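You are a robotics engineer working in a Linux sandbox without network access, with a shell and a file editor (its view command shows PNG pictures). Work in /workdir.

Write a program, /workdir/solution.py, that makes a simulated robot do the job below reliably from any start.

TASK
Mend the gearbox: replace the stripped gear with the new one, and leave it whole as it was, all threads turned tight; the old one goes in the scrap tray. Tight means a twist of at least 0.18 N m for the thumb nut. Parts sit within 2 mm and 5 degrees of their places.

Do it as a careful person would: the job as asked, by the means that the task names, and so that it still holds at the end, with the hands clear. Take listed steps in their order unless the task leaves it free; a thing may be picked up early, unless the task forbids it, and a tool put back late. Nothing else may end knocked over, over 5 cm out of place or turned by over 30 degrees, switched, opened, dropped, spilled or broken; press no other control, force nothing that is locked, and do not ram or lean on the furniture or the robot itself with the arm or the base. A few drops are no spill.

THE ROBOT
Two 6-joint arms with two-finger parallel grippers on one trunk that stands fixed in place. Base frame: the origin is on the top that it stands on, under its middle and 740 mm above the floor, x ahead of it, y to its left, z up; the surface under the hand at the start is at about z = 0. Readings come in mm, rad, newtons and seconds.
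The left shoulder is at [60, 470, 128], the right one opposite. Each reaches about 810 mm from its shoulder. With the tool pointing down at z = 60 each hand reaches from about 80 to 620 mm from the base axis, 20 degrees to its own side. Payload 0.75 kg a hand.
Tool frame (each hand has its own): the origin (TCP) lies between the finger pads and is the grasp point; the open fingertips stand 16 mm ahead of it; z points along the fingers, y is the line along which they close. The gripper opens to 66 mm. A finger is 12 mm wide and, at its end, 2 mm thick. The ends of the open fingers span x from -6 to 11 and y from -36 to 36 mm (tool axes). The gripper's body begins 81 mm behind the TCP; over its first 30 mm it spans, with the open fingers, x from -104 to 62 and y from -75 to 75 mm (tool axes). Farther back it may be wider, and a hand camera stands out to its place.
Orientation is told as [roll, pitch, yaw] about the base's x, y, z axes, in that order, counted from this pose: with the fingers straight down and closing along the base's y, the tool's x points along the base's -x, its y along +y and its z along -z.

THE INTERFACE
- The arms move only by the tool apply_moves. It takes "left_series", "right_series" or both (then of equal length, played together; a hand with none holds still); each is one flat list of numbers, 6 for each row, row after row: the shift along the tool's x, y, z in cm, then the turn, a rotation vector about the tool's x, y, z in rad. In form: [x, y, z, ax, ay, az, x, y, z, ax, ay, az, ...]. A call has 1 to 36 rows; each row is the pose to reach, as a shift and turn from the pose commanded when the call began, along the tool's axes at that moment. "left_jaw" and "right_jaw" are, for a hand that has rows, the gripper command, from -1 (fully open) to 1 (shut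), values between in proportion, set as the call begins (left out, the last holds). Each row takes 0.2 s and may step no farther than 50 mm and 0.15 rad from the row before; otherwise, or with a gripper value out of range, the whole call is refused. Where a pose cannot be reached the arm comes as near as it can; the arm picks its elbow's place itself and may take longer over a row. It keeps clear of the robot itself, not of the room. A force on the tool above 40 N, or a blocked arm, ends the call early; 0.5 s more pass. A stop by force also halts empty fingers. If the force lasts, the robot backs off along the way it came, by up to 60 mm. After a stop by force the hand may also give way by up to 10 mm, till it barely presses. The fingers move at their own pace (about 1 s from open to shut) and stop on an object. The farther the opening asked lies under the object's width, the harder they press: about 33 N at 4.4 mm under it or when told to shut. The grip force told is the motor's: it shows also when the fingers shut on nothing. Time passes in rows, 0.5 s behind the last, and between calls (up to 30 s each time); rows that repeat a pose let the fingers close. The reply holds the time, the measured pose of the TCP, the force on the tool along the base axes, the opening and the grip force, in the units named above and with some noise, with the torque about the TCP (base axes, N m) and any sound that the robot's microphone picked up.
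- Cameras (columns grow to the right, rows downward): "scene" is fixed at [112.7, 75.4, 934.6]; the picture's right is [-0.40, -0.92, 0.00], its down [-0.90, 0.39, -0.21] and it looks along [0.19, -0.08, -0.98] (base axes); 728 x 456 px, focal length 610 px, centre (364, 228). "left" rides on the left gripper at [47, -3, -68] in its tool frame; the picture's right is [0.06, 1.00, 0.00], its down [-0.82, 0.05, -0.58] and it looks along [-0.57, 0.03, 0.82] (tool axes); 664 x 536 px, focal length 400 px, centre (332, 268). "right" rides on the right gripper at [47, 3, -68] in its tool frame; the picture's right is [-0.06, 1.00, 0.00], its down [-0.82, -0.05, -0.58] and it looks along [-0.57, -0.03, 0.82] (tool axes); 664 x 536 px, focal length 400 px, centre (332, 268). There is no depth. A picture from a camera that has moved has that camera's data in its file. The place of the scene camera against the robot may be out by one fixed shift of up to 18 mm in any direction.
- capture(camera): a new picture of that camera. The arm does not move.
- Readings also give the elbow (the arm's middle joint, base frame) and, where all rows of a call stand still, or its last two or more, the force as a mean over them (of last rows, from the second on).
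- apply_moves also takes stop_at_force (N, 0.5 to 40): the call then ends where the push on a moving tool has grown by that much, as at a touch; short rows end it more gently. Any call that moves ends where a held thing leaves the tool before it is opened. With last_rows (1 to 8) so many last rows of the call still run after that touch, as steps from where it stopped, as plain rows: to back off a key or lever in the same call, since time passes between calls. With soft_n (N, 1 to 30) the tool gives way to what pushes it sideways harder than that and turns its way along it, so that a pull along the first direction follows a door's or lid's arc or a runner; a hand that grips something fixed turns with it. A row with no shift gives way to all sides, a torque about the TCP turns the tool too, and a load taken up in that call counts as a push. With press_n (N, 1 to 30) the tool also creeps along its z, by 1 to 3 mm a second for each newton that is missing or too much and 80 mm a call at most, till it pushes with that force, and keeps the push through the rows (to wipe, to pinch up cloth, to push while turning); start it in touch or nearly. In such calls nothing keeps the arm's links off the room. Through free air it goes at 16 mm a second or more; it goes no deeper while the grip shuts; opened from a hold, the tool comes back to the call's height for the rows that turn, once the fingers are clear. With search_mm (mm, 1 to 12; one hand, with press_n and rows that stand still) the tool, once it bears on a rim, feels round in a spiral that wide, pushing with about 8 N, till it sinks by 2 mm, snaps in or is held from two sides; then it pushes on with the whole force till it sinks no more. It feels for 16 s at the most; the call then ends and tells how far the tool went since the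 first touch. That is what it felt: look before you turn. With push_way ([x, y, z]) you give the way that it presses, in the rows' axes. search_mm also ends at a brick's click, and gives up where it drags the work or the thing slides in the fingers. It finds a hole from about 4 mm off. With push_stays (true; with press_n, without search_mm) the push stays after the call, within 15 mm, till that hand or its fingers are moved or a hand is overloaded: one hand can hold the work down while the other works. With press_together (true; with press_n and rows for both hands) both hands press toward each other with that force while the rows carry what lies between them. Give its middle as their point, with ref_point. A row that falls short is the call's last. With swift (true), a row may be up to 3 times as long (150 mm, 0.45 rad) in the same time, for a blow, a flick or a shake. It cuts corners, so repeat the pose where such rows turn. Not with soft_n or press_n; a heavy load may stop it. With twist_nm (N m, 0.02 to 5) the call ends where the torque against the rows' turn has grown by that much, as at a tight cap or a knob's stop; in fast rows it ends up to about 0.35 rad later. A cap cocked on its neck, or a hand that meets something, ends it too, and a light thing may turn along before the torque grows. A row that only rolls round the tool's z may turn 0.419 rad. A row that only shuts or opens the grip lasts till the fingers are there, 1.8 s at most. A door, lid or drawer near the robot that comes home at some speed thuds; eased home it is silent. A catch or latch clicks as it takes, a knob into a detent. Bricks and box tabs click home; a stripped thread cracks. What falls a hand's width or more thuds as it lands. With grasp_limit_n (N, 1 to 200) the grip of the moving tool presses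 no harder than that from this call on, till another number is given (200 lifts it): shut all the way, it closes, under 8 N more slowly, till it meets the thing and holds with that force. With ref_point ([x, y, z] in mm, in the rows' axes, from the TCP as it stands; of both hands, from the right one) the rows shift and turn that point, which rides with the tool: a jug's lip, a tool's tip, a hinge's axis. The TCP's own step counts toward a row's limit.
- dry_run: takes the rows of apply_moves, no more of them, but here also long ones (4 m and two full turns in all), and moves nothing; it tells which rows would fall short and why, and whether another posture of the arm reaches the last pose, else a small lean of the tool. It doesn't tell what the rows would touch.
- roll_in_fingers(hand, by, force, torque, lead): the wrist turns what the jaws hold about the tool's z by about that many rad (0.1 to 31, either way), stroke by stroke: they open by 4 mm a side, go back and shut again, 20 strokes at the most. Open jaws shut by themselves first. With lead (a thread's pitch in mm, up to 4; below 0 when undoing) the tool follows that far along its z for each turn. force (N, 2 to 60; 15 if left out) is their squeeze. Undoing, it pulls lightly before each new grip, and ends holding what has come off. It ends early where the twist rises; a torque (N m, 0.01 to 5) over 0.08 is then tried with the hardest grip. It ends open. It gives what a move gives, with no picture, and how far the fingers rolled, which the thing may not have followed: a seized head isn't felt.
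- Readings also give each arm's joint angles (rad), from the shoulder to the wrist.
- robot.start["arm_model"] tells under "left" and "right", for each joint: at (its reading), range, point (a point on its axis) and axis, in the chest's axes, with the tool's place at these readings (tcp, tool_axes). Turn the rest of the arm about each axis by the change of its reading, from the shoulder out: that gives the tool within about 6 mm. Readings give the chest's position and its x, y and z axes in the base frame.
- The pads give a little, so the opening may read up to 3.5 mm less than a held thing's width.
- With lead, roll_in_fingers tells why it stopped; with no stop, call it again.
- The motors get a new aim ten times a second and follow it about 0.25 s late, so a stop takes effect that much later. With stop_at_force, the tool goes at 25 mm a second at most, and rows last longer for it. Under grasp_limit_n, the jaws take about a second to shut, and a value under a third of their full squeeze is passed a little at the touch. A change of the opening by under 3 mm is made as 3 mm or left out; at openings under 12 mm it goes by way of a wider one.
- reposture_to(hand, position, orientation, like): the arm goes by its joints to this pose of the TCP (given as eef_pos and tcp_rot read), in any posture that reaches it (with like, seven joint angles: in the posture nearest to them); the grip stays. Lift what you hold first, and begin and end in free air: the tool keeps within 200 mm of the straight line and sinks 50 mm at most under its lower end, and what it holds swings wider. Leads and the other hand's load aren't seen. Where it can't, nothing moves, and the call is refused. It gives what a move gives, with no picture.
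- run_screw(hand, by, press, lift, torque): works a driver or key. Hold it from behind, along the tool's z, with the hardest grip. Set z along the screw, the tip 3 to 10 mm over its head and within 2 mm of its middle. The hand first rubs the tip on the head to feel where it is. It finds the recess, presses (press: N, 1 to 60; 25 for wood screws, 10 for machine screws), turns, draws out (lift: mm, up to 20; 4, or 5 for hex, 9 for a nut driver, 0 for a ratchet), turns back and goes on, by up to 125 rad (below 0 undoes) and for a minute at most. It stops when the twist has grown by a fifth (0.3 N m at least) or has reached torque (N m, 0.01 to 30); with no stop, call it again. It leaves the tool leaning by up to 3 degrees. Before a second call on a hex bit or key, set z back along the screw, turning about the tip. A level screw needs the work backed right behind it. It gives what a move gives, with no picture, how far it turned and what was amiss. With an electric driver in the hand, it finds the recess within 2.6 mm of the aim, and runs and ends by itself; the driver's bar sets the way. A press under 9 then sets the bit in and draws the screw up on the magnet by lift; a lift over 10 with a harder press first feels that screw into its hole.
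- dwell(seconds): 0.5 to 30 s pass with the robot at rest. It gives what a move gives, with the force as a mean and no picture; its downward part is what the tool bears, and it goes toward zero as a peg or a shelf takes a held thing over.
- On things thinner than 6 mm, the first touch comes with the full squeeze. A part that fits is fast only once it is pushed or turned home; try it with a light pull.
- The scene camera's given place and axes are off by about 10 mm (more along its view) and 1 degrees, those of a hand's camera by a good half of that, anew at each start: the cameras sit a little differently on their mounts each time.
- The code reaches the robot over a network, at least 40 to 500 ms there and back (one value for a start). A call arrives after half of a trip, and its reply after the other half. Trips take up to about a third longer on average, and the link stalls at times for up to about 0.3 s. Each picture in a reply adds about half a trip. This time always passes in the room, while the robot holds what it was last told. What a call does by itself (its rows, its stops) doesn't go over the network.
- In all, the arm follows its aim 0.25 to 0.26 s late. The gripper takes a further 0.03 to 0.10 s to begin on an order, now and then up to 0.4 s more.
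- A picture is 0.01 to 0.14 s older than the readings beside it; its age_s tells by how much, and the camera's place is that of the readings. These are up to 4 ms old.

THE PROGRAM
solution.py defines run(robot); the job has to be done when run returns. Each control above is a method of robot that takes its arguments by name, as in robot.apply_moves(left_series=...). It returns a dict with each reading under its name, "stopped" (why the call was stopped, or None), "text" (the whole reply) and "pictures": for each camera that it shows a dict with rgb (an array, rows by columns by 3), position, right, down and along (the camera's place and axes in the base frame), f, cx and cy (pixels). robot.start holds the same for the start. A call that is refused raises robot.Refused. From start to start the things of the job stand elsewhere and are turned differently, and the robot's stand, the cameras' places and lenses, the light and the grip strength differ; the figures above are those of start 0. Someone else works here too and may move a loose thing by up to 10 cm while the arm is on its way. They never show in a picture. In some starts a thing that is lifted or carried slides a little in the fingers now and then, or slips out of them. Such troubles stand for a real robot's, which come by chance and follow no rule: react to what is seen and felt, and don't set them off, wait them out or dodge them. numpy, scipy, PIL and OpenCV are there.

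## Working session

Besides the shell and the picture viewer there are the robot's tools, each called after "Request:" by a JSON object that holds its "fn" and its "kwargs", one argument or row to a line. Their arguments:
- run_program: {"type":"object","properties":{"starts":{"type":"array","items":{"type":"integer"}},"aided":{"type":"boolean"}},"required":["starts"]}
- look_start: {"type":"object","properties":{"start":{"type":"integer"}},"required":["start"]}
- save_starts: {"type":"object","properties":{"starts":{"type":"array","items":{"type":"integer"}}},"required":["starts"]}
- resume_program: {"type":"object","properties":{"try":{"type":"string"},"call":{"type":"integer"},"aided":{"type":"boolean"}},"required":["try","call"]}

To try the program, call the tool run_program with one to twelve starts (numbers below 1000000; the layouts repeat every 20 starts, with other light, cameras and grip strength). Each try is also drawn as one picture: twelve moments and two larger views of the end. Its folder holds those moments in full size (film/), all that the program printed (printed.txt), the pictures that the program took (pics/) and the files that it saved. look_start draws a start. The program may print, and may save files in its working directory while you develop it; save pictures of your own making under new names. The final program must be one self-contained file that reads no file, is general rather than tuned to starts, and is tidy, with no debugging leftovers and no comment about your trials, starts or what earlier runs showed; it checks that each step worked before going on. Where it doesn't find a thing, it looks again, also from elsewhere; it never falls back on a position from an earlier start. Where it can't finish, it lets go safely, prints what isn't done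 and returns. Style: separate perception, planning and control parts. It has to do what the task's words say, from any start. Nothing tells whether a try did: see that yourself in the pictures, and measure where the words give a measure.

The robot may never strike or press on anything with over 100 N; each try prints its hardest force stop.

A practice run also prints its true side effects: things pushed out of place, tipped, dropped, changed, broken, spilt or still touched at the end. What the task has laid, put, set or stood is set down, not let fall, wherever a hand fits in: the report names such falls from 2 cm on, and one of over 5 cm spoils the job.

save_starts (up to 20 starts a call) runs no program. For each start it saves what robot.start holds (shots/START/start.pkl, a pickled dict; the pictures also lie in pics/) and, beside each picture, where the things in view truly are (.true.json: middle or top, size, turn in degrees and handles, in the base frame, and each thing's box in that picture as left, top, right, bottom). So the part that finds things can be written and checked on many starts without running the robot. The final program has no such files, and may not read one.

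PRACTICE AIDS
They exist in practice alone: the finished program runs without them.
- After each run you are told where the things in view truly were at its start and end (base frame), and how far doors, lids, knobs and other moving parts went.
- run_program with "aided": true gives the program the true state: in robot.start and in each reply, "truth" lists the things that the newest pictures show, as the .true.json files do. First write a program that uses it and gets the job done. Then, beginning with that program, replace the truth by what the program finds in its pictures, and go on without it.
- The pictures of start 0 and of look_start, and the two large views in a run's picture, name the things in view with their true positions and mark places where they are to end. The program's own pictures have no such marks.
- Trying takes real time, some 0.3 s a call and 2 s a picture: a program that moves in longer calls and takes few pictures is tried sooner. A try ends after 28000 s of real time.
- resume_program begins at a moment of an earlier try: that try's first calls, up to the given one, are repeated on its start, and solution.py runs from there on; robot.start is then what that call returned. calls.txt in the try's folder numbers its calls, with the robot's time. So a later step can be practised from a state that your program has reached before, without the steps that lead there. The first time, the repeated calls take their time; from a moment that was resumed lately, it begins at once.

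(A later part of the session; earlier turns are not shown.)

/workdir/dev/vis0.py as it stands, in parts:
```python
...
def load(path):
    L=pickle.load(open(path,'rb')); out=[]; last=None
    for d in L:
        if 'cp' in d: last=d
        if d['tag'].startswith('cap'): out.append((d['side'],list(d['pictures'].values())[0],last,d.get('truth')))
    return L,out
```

```bash
cd /workdir; cat src/10_head.py src/20_shapes.py src/25_things.py
```

```text
"""Mend the gearbox: swap the stripped gear for the new one and close the box again.

Lengths are in mm and angles in rad. A pose is a 4x4 matrix; a small change of
pose is a 6-vector (shift, then rotation vector).

  Geometry     poses and the arm's kinematics
  Perception   shapes of the things, edge fitting, self-calibration, search by colour
  Control      moves that allow for sag and friction, the gripper, threads
  Planning     which hand, which grasp, where to lay a part
  Job          the steps in their order, each one checked
"""
from dataclasses import dataclass, field

import cv2
import numpy as np
from scipy.spatial.transform import Rotation


# =====================================================================
# Geometry
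# =====================================================================

X, Y, Z = np.eye(3)
TOOL_DOWN = np.diag([-1.0, 1.0, -1.0])


def unit(v):
    return v / np.linalg.norm(v, axis=-1, keepdims=True)


def wrapped(angle):
    return (angle + np.pi) % (2 * np.pi) - np.pi


def turn(vector):
    """Rotation matrix of a rotation vector."""
    return cv2.Rodrigues(np.asarray(vector, float))[0]


def turn_vector(matrix):
    return Rotation.from_matrix(matrix).as_rotvec()


def turn_onto(a, b):
    """The least rotation that takes direction a to direction b."""
    axis = np.cross(a, b)
    size = np.linalg.norm(axis)
    if size < 1e-9:
        return np.eye(3) if np.dot(a, b) > 0 else turn(np.pi * X)
    return turn(axis / size * np.arctan2(size, np.dot(a, b)))


def pose(place=(0, 0, 0), axes=np.eye(3)):
    matrix = np.eye(4)
    matrix[:3, :3], matrix[:3, 3] = axes, place
    return matrix


def flat_pose(x, y, z=0.0, yaw=0.0):
    return pose((x, y, z), turn(yaw * Z))


def inverse(matrix):
    return pose(-matrix[:3, :3].T @ matrix[:3, 3], matrix[:3, :3].T)


def carry(matrix, points):
    """Points taken through a pose."""
    return np.asarray(points, float) @ matrix[:3, :3].T + matrix[:3, 3]


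def shifted(matrix, shift):
    return pose(matrix[:3, 3] + shift, matrix[:3, :3])


def at_height(matrix, z):
    return shifted(matrix, (z - matrix[2, 3]) * Z)


def change(step):
    """The pose that stands for a small change."""
    return pose(step[:3], turn(step[3:]))


def change_between(old, new):
    """The small change, along old's own axes, that leads from old to new."""
    relative = inverse(old) @ new
    return np.r_[relative[:3, 3], turn_vector(relative[:3, :3])]


def adjoint(matrix):
    """Takes a small change from a pose's own axes to those that it is given in."""
    axes = matrix[:3, :3]
    return np.block([[axes, np.cross(matrix[:3, 3], axes.T).T], [np.zeros((3, 3)), axes]])


def spread(*sigmas):
    return np.diag(np.square(np.asarray(sigmas, float)))


def yaw_of(matrix):
    return np.arctan2(matrix[1, 0], matrix[0, 0])


def tilt_of(matrix):
    return np.arccos(np.clip(matrix[2, 2], -1, 1))


class Chain:
    """Kinematics of one arm as its motors tell it."""

    def __init__(self, model, chest):
        self.used = [j for j, axis in enumerate(model["axis"]) if any(axis)]
        self.axes = unit(np.array(model["axis"], float)[self.used])
        self.points = np.array(model["point"], float)[self.used] + chest
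        self.at = np.array(model["at"], float)[self.used]
        self.limits = np.array(model["range"], float)[self.used]
        tool_axes = Rotation.from_matrix(np.array(model["tool_axes"]).T).as_matrix()
        self.tool = pose(np.array(model["tcp"]) + chest, tool_axes)
        self.shoulder = self.points[1]
        self.wrist_length = np.linalg.norm(self.tool[:3, 3] - self.points[4])

    def forward(self, joints):
        """The tool's pose, and how it moves (shift, turn; base axes) with each joint."""
        link, axes, points = np.eye(4), [], []
        for axis, point, angle in zip(self.axes, self.points, joints - self.at):
            axes.append(link[:3, :3] @ axis)
            points.append(link[:3, :3] @ point + link[:3, 3])
            rotation = turn(axis * angle)
            link = link @ pose(point - rotation @ point, rotation)
        tool = link @ self.tool
        return tool, np.c_[np.cross(axes, tool[:3, 3] - np.array(points)), axes].T

    def stretch(self, tool):
        """Distance from the shoulder to the wrist."""
        return np.linalg.norm(tool[:3, 3] - self.wrist_length * tool[:3, 2] - self.shoulder)

    def solve(self, target, seed):
        """Joint angles near seed that give the target pose, or come closest."""
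        joints = np.array(seed, float)
        for _ in range(40):
            tool, rates = self.forward(joints)
            miss = np.r_[target[:3, 3] - tool[:3, 3], 200 * turn_vector(target[:3, :3] @ tool[:3, :3].T)]
            if np.abs(miss).max() < 0.01:
                break
            rates[3:] *= 200
            step = np.linalg.solve(rates.T @ rates + 4 * np.eye(6), rates.T @ miss)
            joints += step * min(1.0, 0.3 / np.abs(step).max())
        return joints

    def posture(self, target):
        """Joint angles for a target pose, elbow up and the wrist's roll within half a turn."""
        seed = self.at.copy()
        wrist = target[:3, 3] - self.wrist_length * target[:3, 2]
        now, wanted = (self.points[4] - self.shoulder)[:2], (wrist - self.shoulder)[:2]
        seed[0] += self.axes[0, 2] * wrapped(np.arctan2(wanted[1], wanted[0]) - np.arctan2(now[1], now[0]))
        tool, rates = self.forward(seed)
        seed[5] += np.sign(rates[5, 5]) * wrapped(yaw_of(target) - yaw_of(tool))
        joints = self.solve(target, seed)
        joints[5] = wrapped(joints[5])
        return joints


# =====================================================================
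# Perception: shapes
# =====================================================================
# A shape gives points on its edges with their directions, as seen from an eye,
# and tells which points it hides. All is in the frame of the thing it belongs to.

NO_EDGES = np.zeros((0, 3)), np.zeros((0, 3))


def joined(edges):
    edges = [NO_EDGES] + list(edges)
    return np.vstack([e[0] for e in edges]), np.vstack([e[1] for e in edges])


def segment(a, b, gap):
    a, b = np.asarray(a, float), np.asarray(b, float)
    count = max(1, int(np.linalg.norm(b - a) / gap))
    share = (np.arange(count)[:, None] + 0.5) / count
    return a + share * (b - a), np.tile(unit(b - a), (count, 1))


def circle(middle, radius, gap):
    angles = np.linspace(0, 2 * np.pi, max(12, int(2 * np.pi * radius / gap)), endpoint=False)
    outward = np.c_[np.cos(angles), np.sin(angles), np.zeros_like(angles)]
    return np.asarray(middle) + radius * outward, np.cross(Z, outward)


def slab_span(eye, rays, low, high):
    """Where rays from the eye enter and leave the space between two bounds."""
    rays = np.where(np.abs(rays) < 1e-9, 1e-9, rays)
    a, b = (low - eye) / rays, (high - eye) / rays
    return np.minimum(a, b), np.maximum(a, b)


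class Lines:
    """Edges that look the same from everywhere and hide nothing."""

    def __init__(self, *edges):
        self.fixed = joined(edges)

    def edges(self, eye):
        return self.fixed

    def hides(self, eye, points):
        return np.zeros(len(points), bool)


class Block:
    """A box, with rounded edges if radius is given. With shown false it only hides."""

    def __init__(self, low, high, radius=0.0, shown=True):
        self.low, self.high = np.array(low, float), np.array(high, float)
        self.radius, self.shown = radius, shown

    def edges(self, eye):
        if not self.shown:
            return NO_EDGES
        bounds = {-1: self.low + self.radius, 1: self.high - self.radius}
        found = []
        for along, b, c in ((0, 1, 2), (1, 2, 0), (2, 0, 1)):
            for side_b, side_c in ((-1, -1), (-1, 1), (1, -1), (1, 1)):
                start = bounds[-1].copy()
                start[b], start[c] = bounds[side_b][b], bounds[side_c][c]
                end = start.copy()
                end[along] = bounds[1][along]
                view = eye - start
                faces_seen = int(view[b] * side_b > self.radius) + int(view[c] * side_c > self.radius)
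                if faces_seen == 1 or (faces_seen == 2 and not self.radius):
                    outward = np.zeros(3)
                    outward[b], outward[c] = side_b * abs(view[c]), side_c * abs(view[b])
                    bulge = self.radius * unit(outward)
                    found.append(segment(start + bulge, end + bulge, 3.0))
        return joined(found)

    def hides(self, eye, points):
        inset = 0.6 + 0.5 * self.radius
        enter, leave = slab_span(eye, points - eye, self.low + inset, self.high - inset)
        enter, leave = enter.max(1), leave.min(1)
        return (enter < leave) & (enter < 1) & (leave > 0)


class Rod:
    """An upright cylinder. shown names its edges that can be seen: top, foot, sides."""

    def __init__(self, x, y, radius, bottom, top, shown=("top", "sides")):
        self.middle, self.radius = np.array([x, y, 0.0]), radius
        self.bottom, self.top, self.shown = bottom, top, shown

    def edges(self, eye):
        found = []
        if "top" in self.shown:
            found.append(circle(self.middle + self.top * Z, self.radius, 1.5))
        if "foot" in self.shown:
            found.append(circle(self.middle + self.bottom * Z, self.radius, 1.5))
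        away = (eye - self.middle)[:2]
        if "sides" in self.shown and np.linalg.norm(away) > 1.5 * self.radius:
            half = np.arccos(self.radius / np.linalg.norm(away))
            for angle in np.arctan2(away[1], away[0]) + np.array([-half, half]):
                foot = self.middle + self.radius * np.array([np.cos(angle), np.sin(angle), 0])
                found.append(segment(foot + self.bottom * Z, foot + self.top * Z, 1.5))
        return joined(found)

    def hides(self, eye, points):
        rays, away = points - eye, (eye - self.middle)[:2]
        a, b = (rays[:, :2] ** 2).sum(1) + 1e-9, rays[:, :2] @ away
        square = b * b - a * (away @ away - (self.radius - 0.3) ** 2)
        root = np.sqrt(np.maximum(square, 0))
        enter, leave = slab_span(eye[2], rays[:, 2], self.bottom + 0.3, self.top - 0.3)
        enter, leave = np.maximum(enter, (-b - root) / a), np.minimum(leave, (root - b) / a)
        return (square > 0) & (enter < leave) & (enter < 1) & (leave > 0)


class Placed:
    """Shapes set at a pose. With shown false they only hide."""

    def __init__(self, shapes, where, shown=True):
        self.shapes, self.where, self.back, self.shown = shapes, where, inverse(where), shown

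    def edges(self, eye):
        if not self.shown:
            return NO_EDGES
        points, ways = joined(shape.edges(carry(self.back, eye)) for shape in self.shapes)
        return carry(self.where, points), ways @ self.where[:3, :3].T

    def hides(self, eye, points):
        eye, points = carry(self.back, eye), carry(self.back, points)
        return np.any([shape.hides(eye, points) for shape in self.shapes], axis=0)


# The gearbox's frame lies on the table under the middle of its bar, x along the bar
# toward the winch drum. A loose part's frame is at the middle of its underside.
BOARD_TOP = 10.0
PIN_GAP, STUD_X = 39.0, 94.0
POST_TOP, PIN_TOP, STUD_TOP = 85.0, 93.0, 105.0
WHEEL_RADIUS, WHEEL_TOP, PINION_RADIUS, GEAR_TOP, TEETH = 31.3, 6.0, 10.4, 20.0, 40
NUT_RADIUS, NUT_TOP = 12.25, 14.0
BAR_HALF = np.array([108.0, 15.0])
BAR_TOP = 8.0
FINGERTIP = 16.0

HOUSING = [
    Block((-113.2, -52.1, BOARD_TOP), (113.2, 52.1, 46.0), radius=4.8),
    Block((-55, 25, BOARD_TOP), (-23, 86, 56), shown=False),
    Block((110, -18, BOARD_TOP), (134, 18, 44), shown=False),
]
BAR = [
    Block((*-BAR_HALF, 0), (*BAR_HALF, BAR_TOP)),
    Lines(*(circle((x, 0, BAR_TOP), 3.35, 1.5) for x in (-PIN_GAP, 0, PIN_GAP))),
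]
NUT = [Rod(0, 0, NUT_RADIUS, 0, NUT_TOP), Lines(circle((0, 0, NUT_TOP), 3.2, 1.0))]
GEAR = [
    Rod(0, 0, WHEEL_RADIUS - 1.3, 0, WHEEL_TOP, shown=("top",)),
    Rod(0, 0, PINION_RADIUS, WHEEL_TOP, GEAR_TOP, shown=()),
    Lines(circle((0, 0, GEAR_TOP), 2.9, 0.8)),
]

# Straight stretches of a finger's outline in the tool frame, y counted from its inner face.
FINGER_EDGES = np.array([[[13.63, 14.43, -12.65], [8.84, 3.79, 11.55]],
                         [[6.40, 0.05, 16.00], [0.00, 0.00, 16.00]],
                         [[-4.34, 0.68, 9.35], [-19.80, 4.96, -32.60]]])
FINGER_COVER = np.array([[8.5, -0.3, 17], [-2, -0.3, 17], [-25, 6.0, -45], [-5, 90, -45], [21, 90, -28], [17, 22, -28]])


def on_both_fingers(points, opening):
    return [(points + (0, opening / 2, 0)) * (1, side, 1) for side in (-1, 1)]


def finger_shapes(opening):
    return [Lines(*(segment(a, b, 1.2) for finger in on_both_fingers(FINGER_EDGES, opening) for a, b in finger))]
```

```bash
cd /workdir; cat src/30_fit.py src/50_control.py
```

```text
# =====================================================================
# Perception: fitting shapes to the edges in a picture
# =====================================================================

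class Picture:
    def __init__(self, data):
        self.rgb = np.asarray(data["rgb"], np.uint8)
        self.focal, self.middle = data["f"], np.array([data["cx"], data["cy"]]) - 0.5
        axes = np.array([data["right"], data["down"], data["along"]], float).T
        self.camera = pose(data["position"], Rotation.from_matrix(axes).as_matrix())
        self.tones = cv2.GaussianBlur(np.sqrt(self.rgb.astype(np.float32) / 255), (0, 0), 0.7)
        self.open = np.ones(self.rgb.shape[:2], np.uint8)

    def pixels(self, points):
        """Pixels of points in the camera's frame."""
        return points[..., :2] / np.maximum(points[..., 2:], 1.0) * self.focal + self.middle

    def cover_fingers(self, mount, opening):
        for outline in on_both_fingers(FINGER_COVER, opening):
            corners = self.pixels(carry(inverse(mount), outline))
            cv2.fillPoly(self.open, [corners.round().astype(np.int32)], 0)
        self.open = cv2.erode(self.open, np.ones((7, 7), np.uint8))

    def shows(self, points):
        """Which points, in the camera's frame, fall on an uncovered part of the picture."""
        spots = self.pixels(points).round().astype(int)
        inside = (points[:, 2] > 20) & np.all((spots > 3) & (spots < np.array(self.open.shape[::-1]) - 4), axis=1)
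        inside[inside] = self.open[spots[inside, 1], spots[inside, 0]] > 0
        return inside

    def edges_across(self, spots, ways, reach):
        """Offsets and strengths of the edges met when going across each spot's way."""
        normals = ways[:, ::-1] * (1, -1)
        offsets = np.arange(-reach - 1, reach + 1.1, 0.5)
        profile = 0
        for along in (-1.2, 0, 1.2):
            track = ((spots + along * ways)[:, None] + offsets[:, None] * normals[:, None]).astype(np.float32)
            profile = profile + cv2.remap(self.tones, track[..., 0], track[..., 1], cv2.INTER_CUBIC,
                                          borderMode=cv2.BORDER_REPLICATE) / 3
        slope = profile[:, 2:] - profile[:, :-2]
        grey = slope.mean(2, keepdims=True)
        slope = np.sqrt(grey[..., 0] ** 2 + 4 * ((slope - grey) ** 2).sum(2))
        before, here, after = slope[:, :-2], slope[:, 1:-1], slope[:, 2:]
        peak = (here > before) & (here >= after)
        exact = offsets[2:-2] + 0.25 * (before - after) / np.minimum(before - 2 * here + after, -1e-9)
        return normals, np.where(peak, exact, 0), peak * (here ** 2 / (here ** 2 + 0.02 ** 2)) ** 2


@dataclass
class Fit:
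    seen: np.ndarray     # the thing's pose in the camera's frame
    doubt: np.ndarray    # its covariance, along the thing's own axes
    share: float         # the share of its visible outline that lies on edges
    count: int           # how many points of the outline are visible
    cost: float          # how far it lies from what was expected (squared, in sigmas)

    @property
    def merit(self):
        return self.share - 0.002 * self.cost


def visible_edges(picture, shapes, seen):
    eye = inverse(seen)[:3, 3]
    points, ways = joined(shape.edges(eye) for shape in shapes)
    keep = picture.shows(carry(seen, points))
    points, ways = points[keep], ways[keep]
    keep = ~np.any([shape.hides(eye, points) for shape in shapes], axis=0)
    return points[keep], ways[keep]


def pixel_rates(picture, seen, points, normals):
    """How fast each point moves along its normal in the picture as the pose changes."""
    ahead = carry(seen, points)
    pull = np.c_[normals, -(normals * ahead[:, :2]).sum(1) / ahead[:, 2]] * picture.focal / ahead[:, 2:]
    pull = pull @ seen[:3, :3]
    return np.c_[pull, np.cross(points, pull)]


def refine(picture, shapes, expected, doubt, start, widths):
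    """Draw the outline onto nearby edges, looking less far in each round."""
    seen, belief, clutter = start, np.linalg.inv(doubt), 0.15
    for width in widths:
        points, ways = visible_edges(picture, shapes, seen)
        if len(points) < 12:
            return Fit(expected, doubt, 0.0, 0, 0.0)
        spots = picture.pixels(carry(seen, points))
        ways = unit(picture.pixels(carry(seen, points + 0.01 * ways)) - spots + 1e-9)
        normals, offsets, strengths = picture.edges_across(spots, ways, int(2.5 * width + 2))
        rates = pixel_rates(picture, seen, points, normals)
        gone, step = change_between(expected, seen), np.zeros(6)
        for _ in range(4):
            misses = offsets - (rates @ step)[:, None]
            votes = strengths * np.exp(-0.5 * (misses / width) ** 2)
            total = votes.sum(1) + clutter
            weights, pulls = votes.sum(1) / total, (votes * misses).sum(1) / total
            noise = 4 * width ** 2
            information = (rates.T * weights) @ rates / noise + belief
            step += np.linalg.solve(information, rates.T @ pulls / noise - belief @ (gone + step))
        seen = seen @ change(step)
    gone = change_between(expected, seen)
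    return Fit(seen, np.linalg.inv(information), weights.mean() * (1 + clutter), len(points), gone @ belief @ gone)


def fit_shapes(picture, shapes, expected, doubt):
    """Best fit of the shapes near an expected pose; where that is vague, from several beginnings."""
    points, _ = visible_edges(picture, shapes, expected)
    if len(points) < 12:
        return Fit(expected, doubt, 0.0, 0, 0.0)
    root = np.linalg.cholesky(doubt)
    rates = np.vstack([pixel_rates(picture, expected, points, np.tile(way, (len(points), 1))) for way in np.eye(2)])
    _, sizes, modes = np.linalg.svd(rates @ root / np.sqrt(len(points)), full_matrices=False)
    steps = [np.zeros(6)]
    for size, mode in zip(sizes[:3], modes[:3]):
        if size > 5:
            steps = [step + root @ mode * far for step in steps for far in (0, -1.5, 1.5)]
    widest = np.clip(0.8 * np.linalg.norm(sizes), 3, 12)
    widths = [w for w in (12, 8, 5.5, 4, 2.5, 1.5) if w <= widest + 1]
    fits = [refine(picture, shapes, expected, doubt, expected @ change(step), widths) for step in steps]
    best = max(fits, key=lambda fit: fit.merit)
    return refine(picture, shapes, expected, doubt, best.seen, (1.5, 1, 1))


# =====================================================================
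# Perception: self-calibration
# =====================================================================

class Calibration:
    """Kalman filter over what the readings get wrong, and over the gearbox's place.

    For each arm it holds the joints' offsets, a shift of its foot, the camera's seat
    on the hand, and a small wobble of the hand that fades as the arm moves on.
    """
    OFFSETS, FOOT, SEAT, WOBBLE = slice(0, 6), slice(6, 9), slice(9, 15), slice(15, 21)
    WOBBLE_SIGMAS = [0.3] * 3 + [0.002] * 3
    ARM_SIGMAS = ([0.015, 0.015, 0.015, 0.035, 0.035, 0.05] + [3.0] * 3
                  + [4.0, 4.0, 6.5] + [0.007] * 3 + WOBBLE_SIGMAS)
    GEARBOX = slice(42, 45)

    def __init__(self, chains, mounts):
        self.chains, self.mounts = chains, mounts
        self.slots = {side: slice(21 * k, 21 * k + 21) for k, side in enumerate(chains)}
        self.state = np.zeros(45)
        self.doubt = spread(*self.ARM_SIGMAS, *self.ARM_SIGMAS, 1, 1, 1)

    def tool(self, side, joints, state=None):
        """Where the tool truly is at these readings."""
        own = (self.state if state is None else state)[self.slots[side]]
        tool, _ = self.chains[side].forward(joints + own[self.OFFSETS])
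        return shifted(tool, own[self.FOOT]) @ change(own[self.WOBBLE])

    def joints(self, side, tool, seed=None):
        """The readings at which the tool truly has this pose."""
        own, chain = self.state[self.slots[side]], self.chains[side]
        target = shifted(tool @ inverse(change(own[self.WOBBLE])), -own[self.FOOT])
        true = chain.posture(target) if seed is None else chain.solve(target, seed + own[self.OFFSETS])
        return true - own[self.OFFSETS]

    def mount(self, side, state=None):
        """The camera's pose in the tool frame."""
        own = (self.state if state is None else state)[self.slots[side]]
        return self.mounts[side] @ change(own[self.SEAT])

    def camera(self, side, joints, state=None):
        return self.tool(side, joints, state) @ self.mount(side, state)

    def gearbox(self, state=None):
        x, y, yaw = (self.state if state is None else state)[self.GEARBOX]
        return flat_pose(x, y, 0, yaw)

    def put_gearbox(self, x, y, yaw, sigma):
        self.state[self.GEARBOX] = x, y, yaw
        self.doubt[self.GEARBOX], self.doubt[:, self.GEARBOX] = 0, 0
        self.doubt[self.GEARBOX, self.GEARBOX] = spread(sigma, sigma, sigma / 150)

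    def arm_moved(self, side, distance):
        index = np.arange(45)[self.slots[side]][self.WOBBLE]
        kept = np.exp(-distance / 150)
        self.state[index] *= kept
        self.doubt[index] *= kept
        self.doubt[:, index] *= kept
        self.doubt[index, index] += (1 - kept ** 2) * np.square(self.WOBBLE_SIGMAS)

    def _rates(self, predict, state):
        here = predict(state)
        return np.array([change_between(here, predict(state + step)) / 1e-4 for step in 1e-4 * np.eye(45)]).T

    def expect(self, predict):
        """The pose that predict(state) gives, and its covariance."""
        rates = self._rates(predict, self.state)
        return predict(self.state), rates @ self.doubt @ rates.T + spread(*[0.03] * 3, *[2e-4] * 3)

    def learn(self, predict, expected_doubt, fit):
        """Take in a fit that was made with expect(predict) as its prior."""
        state = self.state
        for _ in range(3):
            rates = self._rates(predict, state)
            doubt = rates @ self.doubt @ rates.T + spread(*[0.03] * 3, *[2e-4] * 3)
            gain = self.doubt @ rates.T @ np.linalg.inv(doubt)
            state = self.state + gain @ (change_between(predict(state), fit.seen) + rates @ (state - self.state))
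        news = np.linalg.inv(fit.doubt) - np.linalg.inv(expected_doubt)
        self.state = state
        self.doubt = self.doubt - gain @ (doubt - np.linalg.inv(np.linalg.inv(doubt) + news)) @ gain.T
        self.doubt = (self.doubt + self.doubt.T) / 2


# =====================================================================
# Control
# =====================================================================

class Setback(Exception):
    """A step did not work."""


def read_pose(reply, side):
    return pose(reply[side + "_eef_pos"], Rotation.from_euler("xyz", reply[side + "_tcp_rot"]).as_matrix() @ TOOL_DOWN)


def numbers(values):
    return [round(float(v), 5) for v in np.ravel(values)]


class Arm:
    """One arm, steered by where its tool truly is.

    Each joint rests short of its command by its sag and by friction against its last
    motion. The commands allow for both, and the friction's share is learnt as it goes.
    """
    SAG = np.array([0, 42, 32, 35, 0, 0]) * 1e-6        # rad for each mm of lever
    FRICTION = np.array([5, 13, 9, 2, 3, 7]) * 1e-3
    FINE = np.array([0.4, 0.7, 0.6, 1.5, 1.5, 2.5]) * 1e-3
    FULL_OPENING = 66.0

    def __init__(self, robot, side, calibration):
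        self.robot, self.side, self.calibration = robot, side, calibration
        self.chain = calibration.chains[side]
        self.lag = {1: -self.FRICTION.copy(), -1: self.FRICTION.copy()}
        self.way = np.ones(6, int)
        self.joints = self.chain.at.copy()
        self._read(robot.start)
        self.command = self.joints - self._sag(self.joints)
        self.in_step = False

    @property
    def tool(self):
        return self.calibration.tool(self.side, self.joints)

    @property
    def opening(self):
        return self.reply[self.side + "_gripper_width"]

    def _read(self, reply):
        before = self.joints
        self.reply = reply
        seed = np.array(reply[self.side + "_joint angles"])[self.chain.used]
        self.joints = self.chain.solve(read_pose(reply, self.side), seed)
        self.calibration.arm_moved(self.side, np.abs(self.joints - before) @ (400, 400, 300, 200, 200, 60))

    def _sag(self, joints):
        return -self.SAG * self.chain.forward(joints)[1][2]

    def _command_for(self, joints, way):
        return joints - self._sag(joints) - np.where(way > 0, self.lag[1], self.lag[-1])

    def _play(self, commands, opening=None, **options):
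        """Send joint commands as rows; tell whether they all ran."""
        for first in range(0, len(commands), 36):
            batch = commands[first:first + 36]
            origin = self.chain.forward(self.command)[0]
            rows = np.array([change_between(origin, self.chain.forward(command)[0]) for command in batch])
            order = {self.side + "_series": numbers(rows / (10, 10, 10, 1, 1, 1)), **options}
            if opening is not None:
                order[self.side + "_jaw"] = float(np.clip(1 - 2 * opening / self.FULL_OPENING, -1, 1))
            self._read(self.robot.apply_moves(**order))
            self.command = batch[-1]
            if self.reply["stopped"]:
                self.lose_step()
                return False
        return True

    def lose_step(self):
        """The robot has changed the command by itself; go on from a guess."""
        self.command = self.joints - self._sag(self.joints)
        self.in_step = False

    def regain_step(self):
        """In free air, give the command anew in absolute terms."""
        command = self.joints - self._sag(self.joints)
        target = self.chain.forward(command)[0]
        angles = Rotation.from_matrix(target[:3, :3] @ TOOL_DOWN.T).as_euler("xyz")
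        like = np.zeros(7)
        like[self.chain.used] = command
        self._read(self.robot.reposture_to(hand=self.side, position=numbers(target[:3, 3]),
                                           orientation=numbers(angles), like=numbers(like)))
        self.command, self.in_step = command, True

    def _line(self, goal, pace):
        """Readings along a straight line to the goal's readings, easing in and out."""
        start, end = self.chain.forward(self.joints)[0], self.chain.forward(goal)[0]
        length = np.linalg.norm(end[:3, 3] - start[:3, 3])
        swing = max(np.abs(goal - self.joints).max(), np.linalg.norm(change_between(start, end)[3:]))
        count = int(np.ceil(1.5 * max(length / pace, swing / 0.12))) + 1
        path = []
        for time in np.arange(1, count + 1) / count:
            share = time * time * (3 - 2 * time)
            seed = self.joints + share * (goal - self.joints)
            place = start[:3, 3] + share * (end[:3, 3] - start[:3, 3])
            path.append(self.chain.solve(pose(place, self.chain.forward(seed)[0][:3, :3]), seed))
        return path

    def _follow(self, path, rest=1, **options):
        """Drive the joints along a path of readings; tell which of them were driven at its end."""
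        commands, anchor, way = [], self.joints.copy(), self.way.copy()
        command = self.command.copy()
        for joints in path:
            driven = np.abs(joints - anchor) > self.FINE
            way[driven], anchor[driven] = np.sign(joints - anchor)[driven], joints[driven]
            moved = anchor != self.joints
            command = np.where(moved, self._command_for(joints, way), command)
            commands.append(command)
        self.way = way
        return moved & self._play(commands + commands[-1:] * rest, **options)

    def move(self, target, pace=35.0, learn=True, **options):
        """Take the tool along a straight line to a true pose, at most pace mm in a row."""
        goal = self.calibration.joints(self.side, target)
        before = self.joints
        driven = self._follow(self._line(goal, pace), **options)
        if learn and self.in_step:
            lag = self.joints - self.command - self._sag(self.joints)
            plausible = np.abs(lag) < 2.2 * self.FRICTION + 0.006
            dragged = (np.abs(self.joints - before) > 2 * self.FINE) | ((goal - self.joints) * self.way > 0)
            for way in (1, -1):
                update = driven & plausible & dragged & (self.way == way)
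                self.lag[way][update] += 0.7 * (lag - self.lag[way])[update]

    def miss(self, target):
        """Distance and angle by which the tool is off a true pose."""
        step = change_between(self.tool, target)
        return np.linalg.norm(step[:3]), np.linalg.norm(step[3:])

    def settle(self, target, within=0.6, tries=6):
        """In free air, close in on a true pose."""
        for _ in range(tries):
            distance, angle = self.miss(target)
            if distance < within and angle < 0.01 * within:
                break
            self.move(target, pace=12.0)

    def set_opening(self, opening, rows=5, **options):
        self._play([self.command] * rows, opening=opening, **options)

    def look(self):
        picture = Picture(self.robot.capture(camera=self.side)["pictures"][self.side])
        picture.camera = self.calibration.camera(self.side, self.joints)
        return picture
```

View /workdir/start0/pics/000_scene.png

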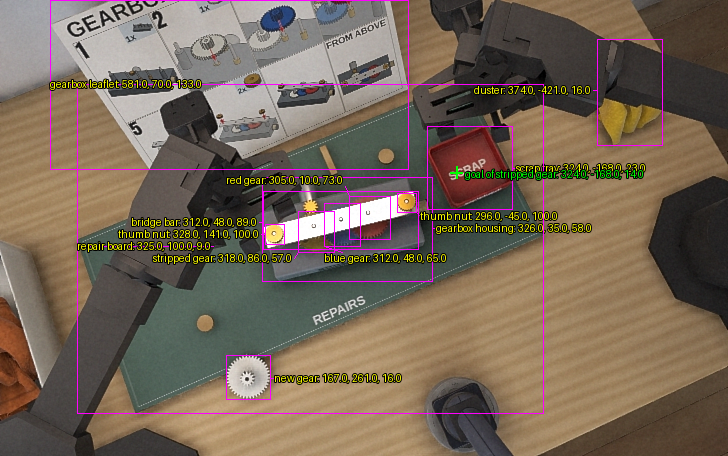

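```bash
cd /workdir; cat dev/vis0.py dev/e4.py dev/base.py dev/mont.py; ls runs/004_start0 runs/004_start0/pics | head -80; cat shots/0/pics/*scene*.true.json | head -60
```

```text
import numpy as np, cv2, pickle
from scipy.spatial.transform import Rotation as Rot
from scipy.ndimage import map_coordinates
def rv(v): return Rot.from_rotvec(v).as_matrix()
def logR(R): return Rot.from_matrix(R).as_rotvec()
def T(R=np.eye(3),p=(0,0,0)):
    M=np.eye(4); M[:3,:3]=R; M[:3,3]=p; return M
def inv(M): return T(M[:3,:3].T,-M[:3,:3].T@M[:3,3])
def ap(M,P): return np.asarray(P,float)@M[:3,:3].T+M[:3,3]
def camT(pic):
    R=np.array([pic['right'],pic['down'],pic['along']],float).T
    U,_,V=np.linalg.svd(R); return T(U@V,pic['position'])
def proj(pic,Pc): return Pc[...,:2]/Pc[...,2:]*pic['f']+[pic['cx']-.5,pic['cy']-.5]
def line(a,b,step=3):
    a=np.array(a,float);b=np.array(b,float);L=np.linalg.norm(b-a);n=max(2,int(L/step));t=(np.arange(n)+.5)/n
    return a+t[:,None]*(b-a),np.tile((b-a)/L,(n,1))
def circ(x,y,z,r,n=40):
    a=np.arange(n)*2*np.pi/n
    return np.c_[x+r*np.cos(a),y+r*np.sin(a),np.full(n,z)],np.c_[-np.sin(a),np.cos(a),0*a]
def rect(x0,x1,y0,y1,z):
    c=[(x0,y0,z),(x1,y0,z),(x1,y1,z),(x0,y1,z)]
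    return [line(c[i],c[(i+1)%4]) for i in range(4)]
def draw(img,pic,M,curves,col=(0,255,0),S=1):
    for P,_ in curves:
        Pc=ap(M,P); Pc=Pc[Pc[:,2]>5]
        for u in proj(pic,Pc):
            if abs(u).max()<3000: cv2.circle(img,tuple(int(v) for v in ((u+.5)*S-.5)*16),14,col,-1,cv2.LINE_AA,4)
def load(path):
    L=pickle.load(open(path,'rb')); out=[]; last=None
    for d in L:
        if 'cp' in d: last=d
        if d['tag'].startswith('cap'): out.append((d['side'],list(d['pictures'].values())[0],last,d.get('truth')))
    return L,out
def run(robot):
    L=Arm(robot,'left'); Rr=Arm(robot,'right')
    rng=np.random.default_rng(2)
    bar=truth(robot.start,'bridge bar')[0]; c=np.array(bar['centre']); a=np.radians(bar['yaw']); u=np.array([np.cos(a),np.sin(a),0])
    rec('start',robot.start)
    for A,B,sg in ((L,Rr,1),(Rr,L,-1)):
        B.repost([260,-sg*380,280],R0)
        A.repost([200,sg*200,200],R0)
        A.move([130,sg*200,90],rv([0,0,-sg*1.3])@R0)
        for j in (-1,-.66,-.33,0,.33,.66,1):
            A.move(A.cp,hold=6,jaw=j); A.cap(tag='fing')
        A.move([200,sg*150,220],R0,jaw=-1)
        A.move([c[0]-20,sg*80,220],R0)
        for k in range(22):
            for tr in range(1000):
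                yaw=rng.uniform(-1.8,1.8)
                tilt=rng.uniform(-0.3,0.6)
                roll=rng.uniform(-0.5,0.5)
                R=rv([0,0,yaw])@rv([roll,tilt,0])@R0
                aim=c+u*rng.uniform(-50,50); aim[2]=60
                cam=aim-(R@np.array([-.4,0,.9]))*rng.uniform(200,280)
                p=cam-R@np.array([47,0,-68])
                w=p-200*R[:,2]
                if np.linalg.norm(w-[60,sg*470,128])<585 and p[2]>160 and w[0]<420 and w[0]>180 and cam[0]<430 and w[1]*sg>-60: break
            A.move(p,R,hold=3); A.cap()
        A.move([c[0]-20,sg*120,240],R0)
    dump()
import numpy as np, pickle, time, os
from scipy.spatial.transform import Rotation as Rot
R0 = np.diag([-1.0, 1.0, -1.0])
def rpy_to_R(rpy): return Rot.from_euler('xyz', rpy).as_matrix() @ R0
def R_to_rpy(R): return Rot.from_matrix(R @ R0.T).as_euler('xyz')
def rv(v): return Rot.from_rotvec(v).as_matrix()
def logR(R): return Rot.from_matrix(R).as_rotvec()
LOG=[]; VERBOSE=False
def rec(tag, r, **kw):
    d={k:v for k,v in r.items()}
    d['tag']=tag; d.update(kw); LOG.append(d)
def dump():
    pickle.dump(LOG,open('log.pkl','wb'))
class Arm:
    def __init__(s, robot, side):
        s.robot=robot; s.side=side; s.r=robot.start
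        s.cp=s.p.copy(); s.cR=s.R.copy()
    @property
    def p(s): return np.array(s.r[s.side+'_eef_pos'])
    @property
    def R(s): return rpy_to_R(s.r[s.side+'_tcp_rot'])
    def g(s,k): return s.r[s.side+'_'+k]
    def show(s,tag):
        if VERBOSE: print(tag,'t',s.r['t'],'cmd',s.cp.round(1),R_to_rpy(s.cR).round(3),'meas',s.p,s.g('tcp_rot'),'err',(s.p-s.cp).round(1),'F',s.g('wrist_force'),'T',s.g('ft_torque'),'w',s.g('gripper_width'),s.g('grasp_force'),'stop',s.r['stopped'],list(s.r.get('pictures',{})))
        rec(tag,s.r,cp=s.cp.copy(),cR=s.cR.copy(),side=s.side)
    def repost(s,p,R,tag='repost'):
        s.r=s.robot.reposture_to(hand=s.side,position=[float(x) for x in p],orientation=[float(x) for x in R_to_rpy(R)])
        s.cp=np.array(p,float); s.cR=R.copy(); s.show(tag)
    def move(s,p,R=None,step=30,rstep=0.12,hold=0,jaw=None,tag='move',**kw):
        R=s.cR if R is None else R
        p=np.array(p,float)
        d=s.cR.T@(p-s.cp); w=logR(s.cR.T@R)
        n=int(max(1,np.ceil(np.linalg.norm(d)/step),np.ceil(np.linalg.norm(w)/rstep)))
        rows=[list(d*k/n/10)+list(w*k/n) for k in list(range(1,n+1))+[n]*hold]
        a={s.side+'_series':[float(x) for r in rows for x in r]}
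        if jaw is not None: a[s.side+'_jaw']=jaw
        s.r=s.robot.apply_moves(**a,**kw)
        s.cp=p; s.cR=R.copy(); s.show(tag)
        return s.r
    def cap(s,cam=None,tag='cap'):
        r=s.robot.capture(camera=cam or s.side); rec(tag,r,side=s.side); return r
def truth(r,name):
    return [t for t in r['truth'] if t['name']==name]
import sys
from PIL import Image, ImageDraw
def mont(files,out,cols=3,scale=1.0):
    ims=[Image.open(f).convert('RGB') for f in files]
    w=int(max(i.width for i in ims)*scale); h=int(max(i.height for i in ims)*scale)
    rows=(len(ims)+cols-1)//cols
    o=Image.new('RGB',(w*min(cols,len(ims)),h*rows))
    for k,(i,f) in enumerate(zip(ims,files)):
        i=i.resize((int(i.width*scale),int(i.height*scale)),Image.LANCZOS)
        ImageDraw.Draw(i).text((3,i.height-12),f.split('/')[-1],fill=(255,255,0))
        o.paste(i,((k%cols)*w,(k//cols)*h))
    o.save(out)
if __name__=='__main__':
    mont(sys.argv[4:],sys.argv[1],int(sys.argv[2]),float(sys.argv[3]))
runs/004_start0:
calls.txt
film
film.png
log.pkl
pics
printed.txt
solution.py

runs/004_start0/pics:
000_left.json
000_left.png
000_right.json
000_right.png
000_scene.json
000_scene.png
004_left.json
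004_left.png
007_left.json
007_left.png
009_left.json
009_left.png
011_left.json
011_left.png
014_left.json
014_left.png
016_left.json
016_left.png
018_left.json
018_left.png
021_left.json
021_left.png
023_left.json
023_left.png
025_left.json
025_left.png
028_left.json
028_left.png
030_left.json
030_left.png
033_left.json
033_left.png
035_left.json
035_left.png
037_left.json
037_left.png
040_left.json
040_left.png
042_left.json
042_left.png
044_left.json
044_left.png
046_left.json
046_left.png
049_left.json
049_left.png
051_left.json
051_left.png
054_left.json
054_left.png
056_left.json
056_left.png
059_left.json
059_left.png
061_left.json
061_left.png
064_left.json
064_left.png
070_right.json
070_right.png
072_right.json
072_right.png
075_right.json
075_right.png
077_right.json
077_right.png
080_right.json
080_right.png
082_right.json
082_right.png
{"time_s": 0.0, "things": [{"name": "gearbox housing", "centre": [326.0, 35.0, 58.0], "size": [246.0, 137.0, 95.0], "yaw": -100.0, "tilt": 0, "foot_top_z": [10.0, 105.0], "box": [262, 177, 432, 281]}, {"name": "new gear", "centre": [167.0, 261.0, 16.0], "size": [60.0, 60.0, 20.0], "yaw": -119.0, "tilt": 13, "foot_top_z": [-2.0, 35.0], "box": [226, 355, 270, 399]}, {"name": "blue gear", "centre": [312.0, 48.0, 65.0], "size": [60.0, 60.0, 20.0], "yaw": -100.0, "tilt": 0, "foot_top_z": [55.0, 75.0], "box": [324, 203, 360, 246]}, {"name": "red gear", "centre": [305.0, 10.0, 73.0], "size": [60.0, 60.0, 20.0], "yaw": -100.0, "tilt": 0, "foot_top_z": [63.0, 83.0], "box": [349, 196, 390, 239]}, {"name": "bridge bar", "centre": [312.0, 48.0, 89.0], "size": [216.0, 30.0, 8.0], "yaw": -100.0, "tilt": 0, "foot_top_z": [85.0, 93.0], "box": [263, 191, 418, 249]}, {"name": "thumb nut", "centre": [328.0, 141.0, 100.0], "size": [25.0, 25.0, 14.0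], "yaw": -100.0, "tilt": 0, "foot_top_z": [93.0, 107.0], "box": [265, 224, 284, 244]}, {"name": "thumb nut", "centre": [296.0, -45.0, 100.0], "size": [25.0, 25.0, 14.0], "yaw": -100.0, "tilt": 0, "foot_top_z": [93.0, 107.0], "box": [397, 193, 416, 212]}, {"name": "stripped gear", "centre": [318.0, 86.0, 57.0], "size": [60.0, 60.0, 20.0], "yaw": -100.0, "tilt": 0, "foot_top_z": [47.0, 67.0], "box": [298, 211, 334, 252]}, {"name": "scrap", "top": [324.0, -168.0, 14.0], "size": [94.0, 94.0], "yaw": -90.0}, {"name": "scrap tray", "centre": [324.0, -168.0, 23.0], "size": [100.0, 100.0, 26.0], "yaw": -90.0, "tilt": 0, "foot_top_z": [10.0, 36.0], "box": [427, 126, 512, 209]}, {"name": "repair board", "centre": [325.0, 100.0, 9.0], "size": [660.0, 280.0, 18.0], "yaw": -90.0, "tilt": 0, "foot_top_z": [0.0, 18.0], "box": [77, 84, 543, 413]}, {"name": "gearbox leaflet", "centre": [581.0, 70.0, 133.0], "size": [420.0, 193.0, 265.0], "yaw": -89.0, "tilt": 0, "foot_top_z": [0.0, 265.0], "box": [50, 0, 408, 169]}, {"name": "duster", "centre": [374.0, -421.0, 16.0], "corners": [[269.0, -395.0, 10.0], [305.0, -499.0, 29.0], [492.0, -418.0, 7.0], [487.0, -362.0, 14.0]], "top_z": 49.0, "own_corners": [[296.0, -471.0, 1.0], [269.0, -395.0, 10.0], [463.0, -411.0, 1.0], [377.0, -510.0, 4.0]], "lies_open": 0.3, "box": [597, 39, 662, 145]}]}
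```

```bash
cd /workdir; python3 dev/mont.py /tmp/m.png 3 0.8 runs/004_start0/pics/0{04,14,25,37,49,61}_left.png; ls shots/*/pics/*scene.png | head -3
```

```text
shots/0/pics/000_scene.png
shots/1/pics/000_scene.png
shots/10/pics/000_scene.png
```

View /tmp/m.png

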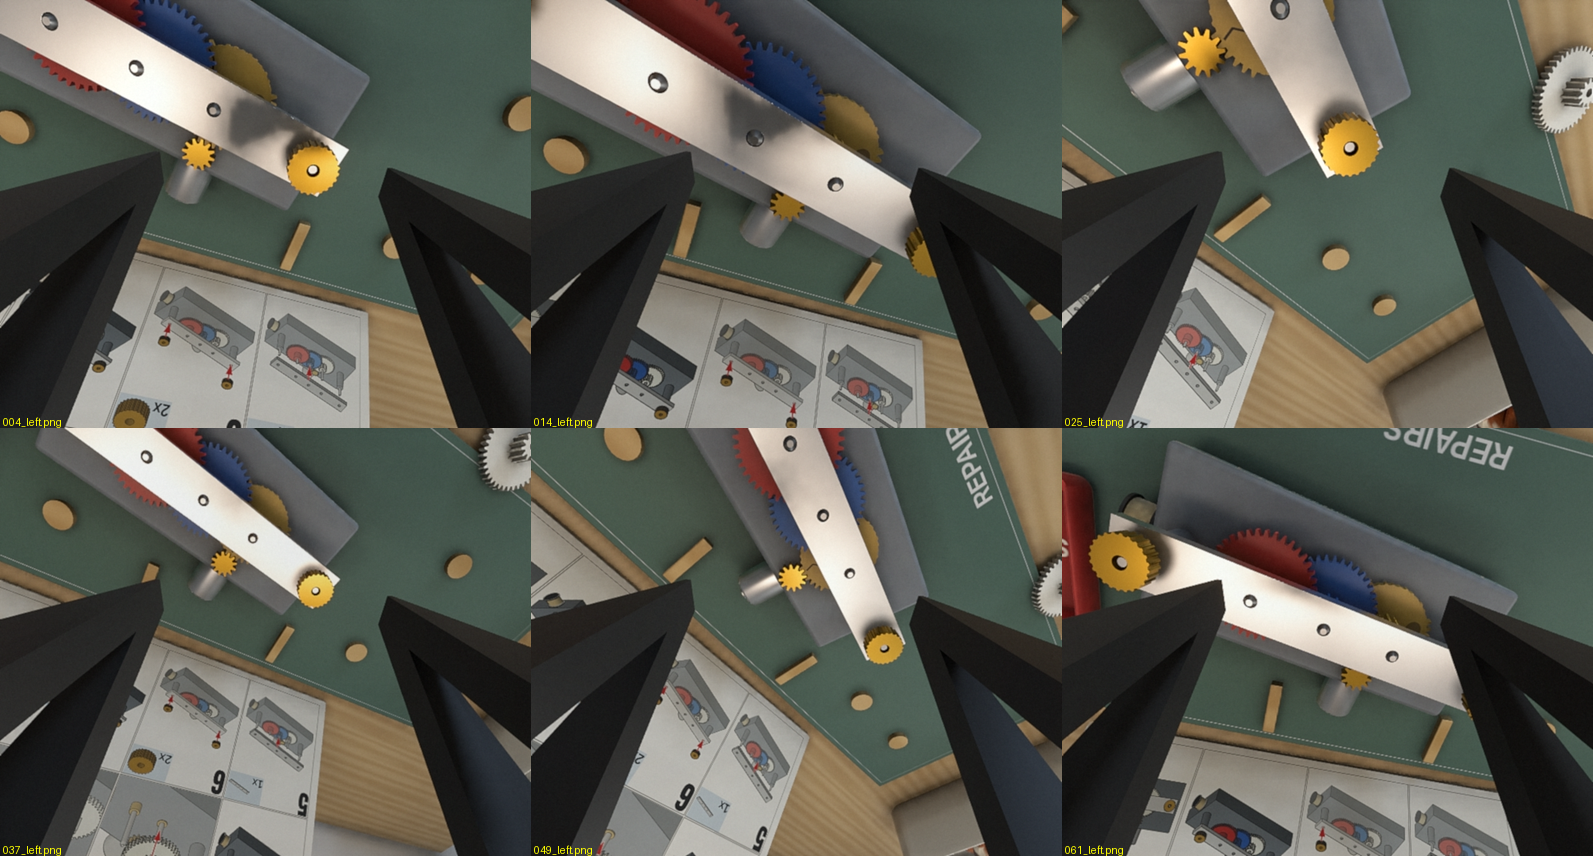

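```bash
cd /workdir; head -12 runs/005_start0/calls.txt | cut -c1-250; python3 - <<'E'
import pickle
L=pickle.load(open('runs/005_start0/log.pkl','rb'))
print(L[0].keys()); print(L[3].keys()); print(L[3]['text'])
print(L[0]['text'][:1500])
print(L[0]['pictures']['left'].keys())
E
cat dev/f3.py | head -70
```

```text
1 1.5 s reposture_to
2 2.9 s reposture_to
3 5.8 s apply_moves
4 7.8 s apply_moves
5 7.8 s capture
6 10.0 s apply_moves
7 10.1 s capture
8 12.3 s apply_moves
9 12.3 s capture
10 14.5 s apply_moves
11 14.6 s capture
12 16.7 s apply_moves
dict_keys(['stopped', 'text', 't', 'left_eef_pos', 'left_tcp_rot', 'left_wrist_force', 'left_ft_torque', 'left_gripper_width', 'left_grasp_force', 'left_joint angles', 'left_elbow', 'right_eef_pos', 'right_tcp_rot', 'right_wrist_force', 'right_ft_torque', 'right_gripper_width', 'right_grasp_force', 'right_joint angles', 'right_elbow', 'chest position', 'chest axes', 'truth', 'pictures', 'arm_model', 'tag'])
dict_keys(['stopped', 'text', 't', 'left_eef_pos', 'left_tcp_rot', 'left_wrist_force', 'left_ft_torque', 'left_gripper_width', 'left_grasp_force', 'left_joint angles', 'left_elbow', 'right_eef_pos', 'right_tcp_rot', 'right_wrist_force', 'right_ft_torque', 'right_gripper_width', 'right_grasp_force', 'right_joint angles', 'right_elbow', "left joints allow a turn about the tool's z of", 'chest position', 'chest axes', 'truth', 'pictures', 'tag', 'cp', 'cR', 'side'])
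t: 5.8
left_eef_pos: [131.1, 200.9, 88.6]
left_tcp_rot: [0.003, 0.007, -1.293]
left_wrist_force: [0.1, -1.0, 1.7]
left_ft_torque: [0.03, 0.0, 0.05]
left_gripper_width: 65.9
left_grasp_force: 0.1
left_joint angles: [1.314, -0.14, 0.0, 2.215, -0.003, 1.075, 0.023]
left_elbow: [64.0, 453.0, 433.0]
right_eef_pos: [261.3, -378.6, 276.1]
right_tcp_rot: [-0.007, 0.014, 0.0]
right_wrist_force: [1.3, 2.1, 1.7]
right_ft_torque: [0.05, -0.02, -0.01]
right_gripper_width: 65.9
right_grasp_force: 0.0
right_joint angles: [0.426, -0.431, 0.0, 1.834, 0.0, 1.758, 0.424]
right_elbow: [-5.3, -499.9, 425.0]
left joints allow a turn about the tool's z of: [2.967, -2.967]
chest position: [0.1, 0.1, 128.0]
chest axes: [[1.0, 0.0, 0.0], [0.0, 1.0, 0.0], [0.0, 0.0, 1.0]]
t: 0.0
left_eef_pos: [318.3, 153.7, 235.0]
left_tcp_rot: [0.016, 0.014, -0.005]
left_wrist_force: [-0.8, -0.8, 0.4]
left_ft_torque: [0.0, -0.03, 0.02]
left_gripper_width: 65.9
left_grasp_force: 0.0
left_joint angles: [0.885, 0.185, 0.0, 1.311, 0.0, 1.669, 0.88]
left_elbow: [132.0, 381.9, 412.1]
right_eef_pos: [323.8, -139.3, 235.1]
right_tcp_rot: [-0.016, 0.014, 0.007]
right_wrist_force: [0.7, 0.4, -0.1]
right_ft_torque: [-0.04, 0.01, 0.0]
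right_gripper_width: 65.9
right_grasp_force: 0.0
right_joint angles: [0.897, 0.237, 0.0, 1.234, 0.002, 1.689, 0.89]
right_elbow: [139.9, -368.8, 405.9]
chest position: [0.1, 0.1, 128.0]
chest axes: [[1.0, 0.0, 0.0], [0.0, 1.0, 0.0], [0.0, 0.0, 1.0]]
dict_keys(['position', 'right', 'down', 'along', 'f', 'cx', 'cy', 'age_s', 'rgb'])
exec(open('/workdir/dev/f2.py').read().split('# points')[0])
g0=np.array([13.7,14.5,-10, 8.5,3.,12,  8.5,0,16, -1,0,16, -4.47,.73,8, -19.8,4.96,-30.])
g0[3:6]=[8.9,2.4,13.]; 
N=18
def curves(g,w):
    p=g.reshape(6,3); P=[];D=[]
    for sg in (-1,1):
        for a,b,n,t0,t1 in ((0,1,24,0,1),(2,3,12,.15,.85),(4,5,30,0,1)):
            A=(p[a]+[0,w/2,0])*[1,sg,1]; B=(p[b]+[0,w/2,0])*[1,sg,1]; t=np.linspace(t0,t1,n)
            P.append(A+t[:,None]*(B-A)); D.append(np.tile((B-A)/np.linalg.norm(B-A),(n,1)))
    return np.vstack(P),np.vstack(D)
def Mk(x,k): return inv(T(rv(x[N+6*k+3:N+6*k+6]),x[N+6*k:N+6*k+3])@mounts[keys[k]])
m0=np.array([[-0.33,-0.01,1.23,-0.03,0.02,-0.81],[0.24,-0.15,-1.8,0.03,-0.03,0.73],[0.02,-0.02,0.61,-0.05,0,-0.33],[0.05,-0.03,-0.1,0.05,0,0.27]]); m0[:,3:]/=57.3
g0[3:6]=[8.52,3.03,16]; g0[12:15]=[-4.47,.73,12]; g0[3:6]=g0[:3]+.93*(g0[3:6]-g0[:3])
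x=np.r_[g0,m0.ravel()]
# triangulate the hand-picked corners
pic=data[0][2]
for n,ob in dict(A=[(65.9,-1,193,189.5),(32.9,-1,267,194)],A2=[(65.9,-1,199.5,190.5),(65.9,1,484,211),(32.9,-1,272,195.5),(32.9,1,415,206)],B=[(65.9,-1,204,228),(65.9,1,474,245),(32.9,-1,273,232),(32.9,1,408,242)]).items():
    s=least_squares(lambda p:np.concatenate([proj(pic,ap(Mk(x,0),(p+[0,w/2,0])*[1,sg,1]))-[u,v] for w,sg,u,v in ob]),[0,0,16.]); print(n,s.x,s.fun)
    if n=='A2': x[6:9]=s.x
    if n=='B': x[9:12]=s.x
g0=x[:N].copy()
for sg in (3,2,1.5,1,1,1):
    ob=[]
    for k,w,pic in data:
        P,D=curves(x[:N],w); M=Mk(x,k); uv,n,off,W=profiles(pic,M,P,D,int(2.5*sg+2))
        ok=(uv[:,0]>4)&(uv[:,0]<659)&(uv[:,1]<531); q=W*np.exp(-.5*(off/sg)**2)*ok[:,None]; den=q.sum(1)+.15
        ob.append((uv+n*((q*off).sum(1)/(q.sum(1)+1e-9))[:,None],n,np.sqrt(q.sum(1)/den)))
    def f(x):
        r=[((proj(pic,ap(Mk(x,k),curves(x[:N],w)[0]))-u)*n).sum(1)*ww/1 for (k,w,pic),(u,n,ww) in zip(data,ob)]
        m=x[N:].reshape(4,6); return np.r_[np.concatenate(r),(x[:N]-g0)/2,(m/[.7,.7,6,.003,.003,.01]).ravel()]
    s=least_squares(f,x,loss='soft_l1'); x=s.x
print(x[:N].reshape(6,3),'rms px',np.sqrt((s.fun[:-24-N]**2).mean()),np.mean([o[2].mean() for o in ob])); m=x[N:].reshape(4,6).copy(); m[:,3:]*=57.3; print(m)
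for k in range(4): print(keys[k],inv(Mk(x,k))[:3,3])
pickle.dump(x[:N].reshape(6,3),open('dev/finger.pkl','wb'))
# all saved starts
g=x[:N]; out=[]
class Fing:
    w=1
    def __init__(s,w): s.wd=w
    def edges(s,eye): return curves(g,s.wd)
    def hides(s,eye,P): return np.zeros(len(P),bool)
for st in range(20):
    d=pickle.load(open(f'shots/{st}/start.pkl','rb'))
    for s in ('left','right'):
        pic=d['pictures'][s]; prep(pic); pic['mask']=pic['mask']*0
        X=inv(T(rpy_to_R(d[s+'_tcp_rot']),d[s+'_eef_pos']))@camT(pic) if 0 else None
        from kin import rpy_to_R
        X=inv(T(rpy_to_R(d[s+'_tcp_rot']),d[s+'_eef_pos']))@camT(pic); best=None
        for a in (-4,0,4):
          for b in (-4,0,4):
           for c in (-5,5):
            M,i=fit(pic,upd(inv(X),np.r_[a,b,c,0,0,0]),[Fing(d[s+'_gripper_width'])],sched=(10,6,4,2.5,1.5,1,1),prior=(10,.01))
            if best is None or i['score']>best[1]['score']: best=M,i
        M,i=best; E=inv(X)@inv(M); out.append(np.r_[E[:3,3],np.degrees(logR(E[:3,:3])),i['score'],X[:3,3]])
out=np.array(out); print(out[:12]); print('mean',out.mean(0),'sd',out.std(0),'min score',out[:,6].min(),'max',abs(out).max(0))
```

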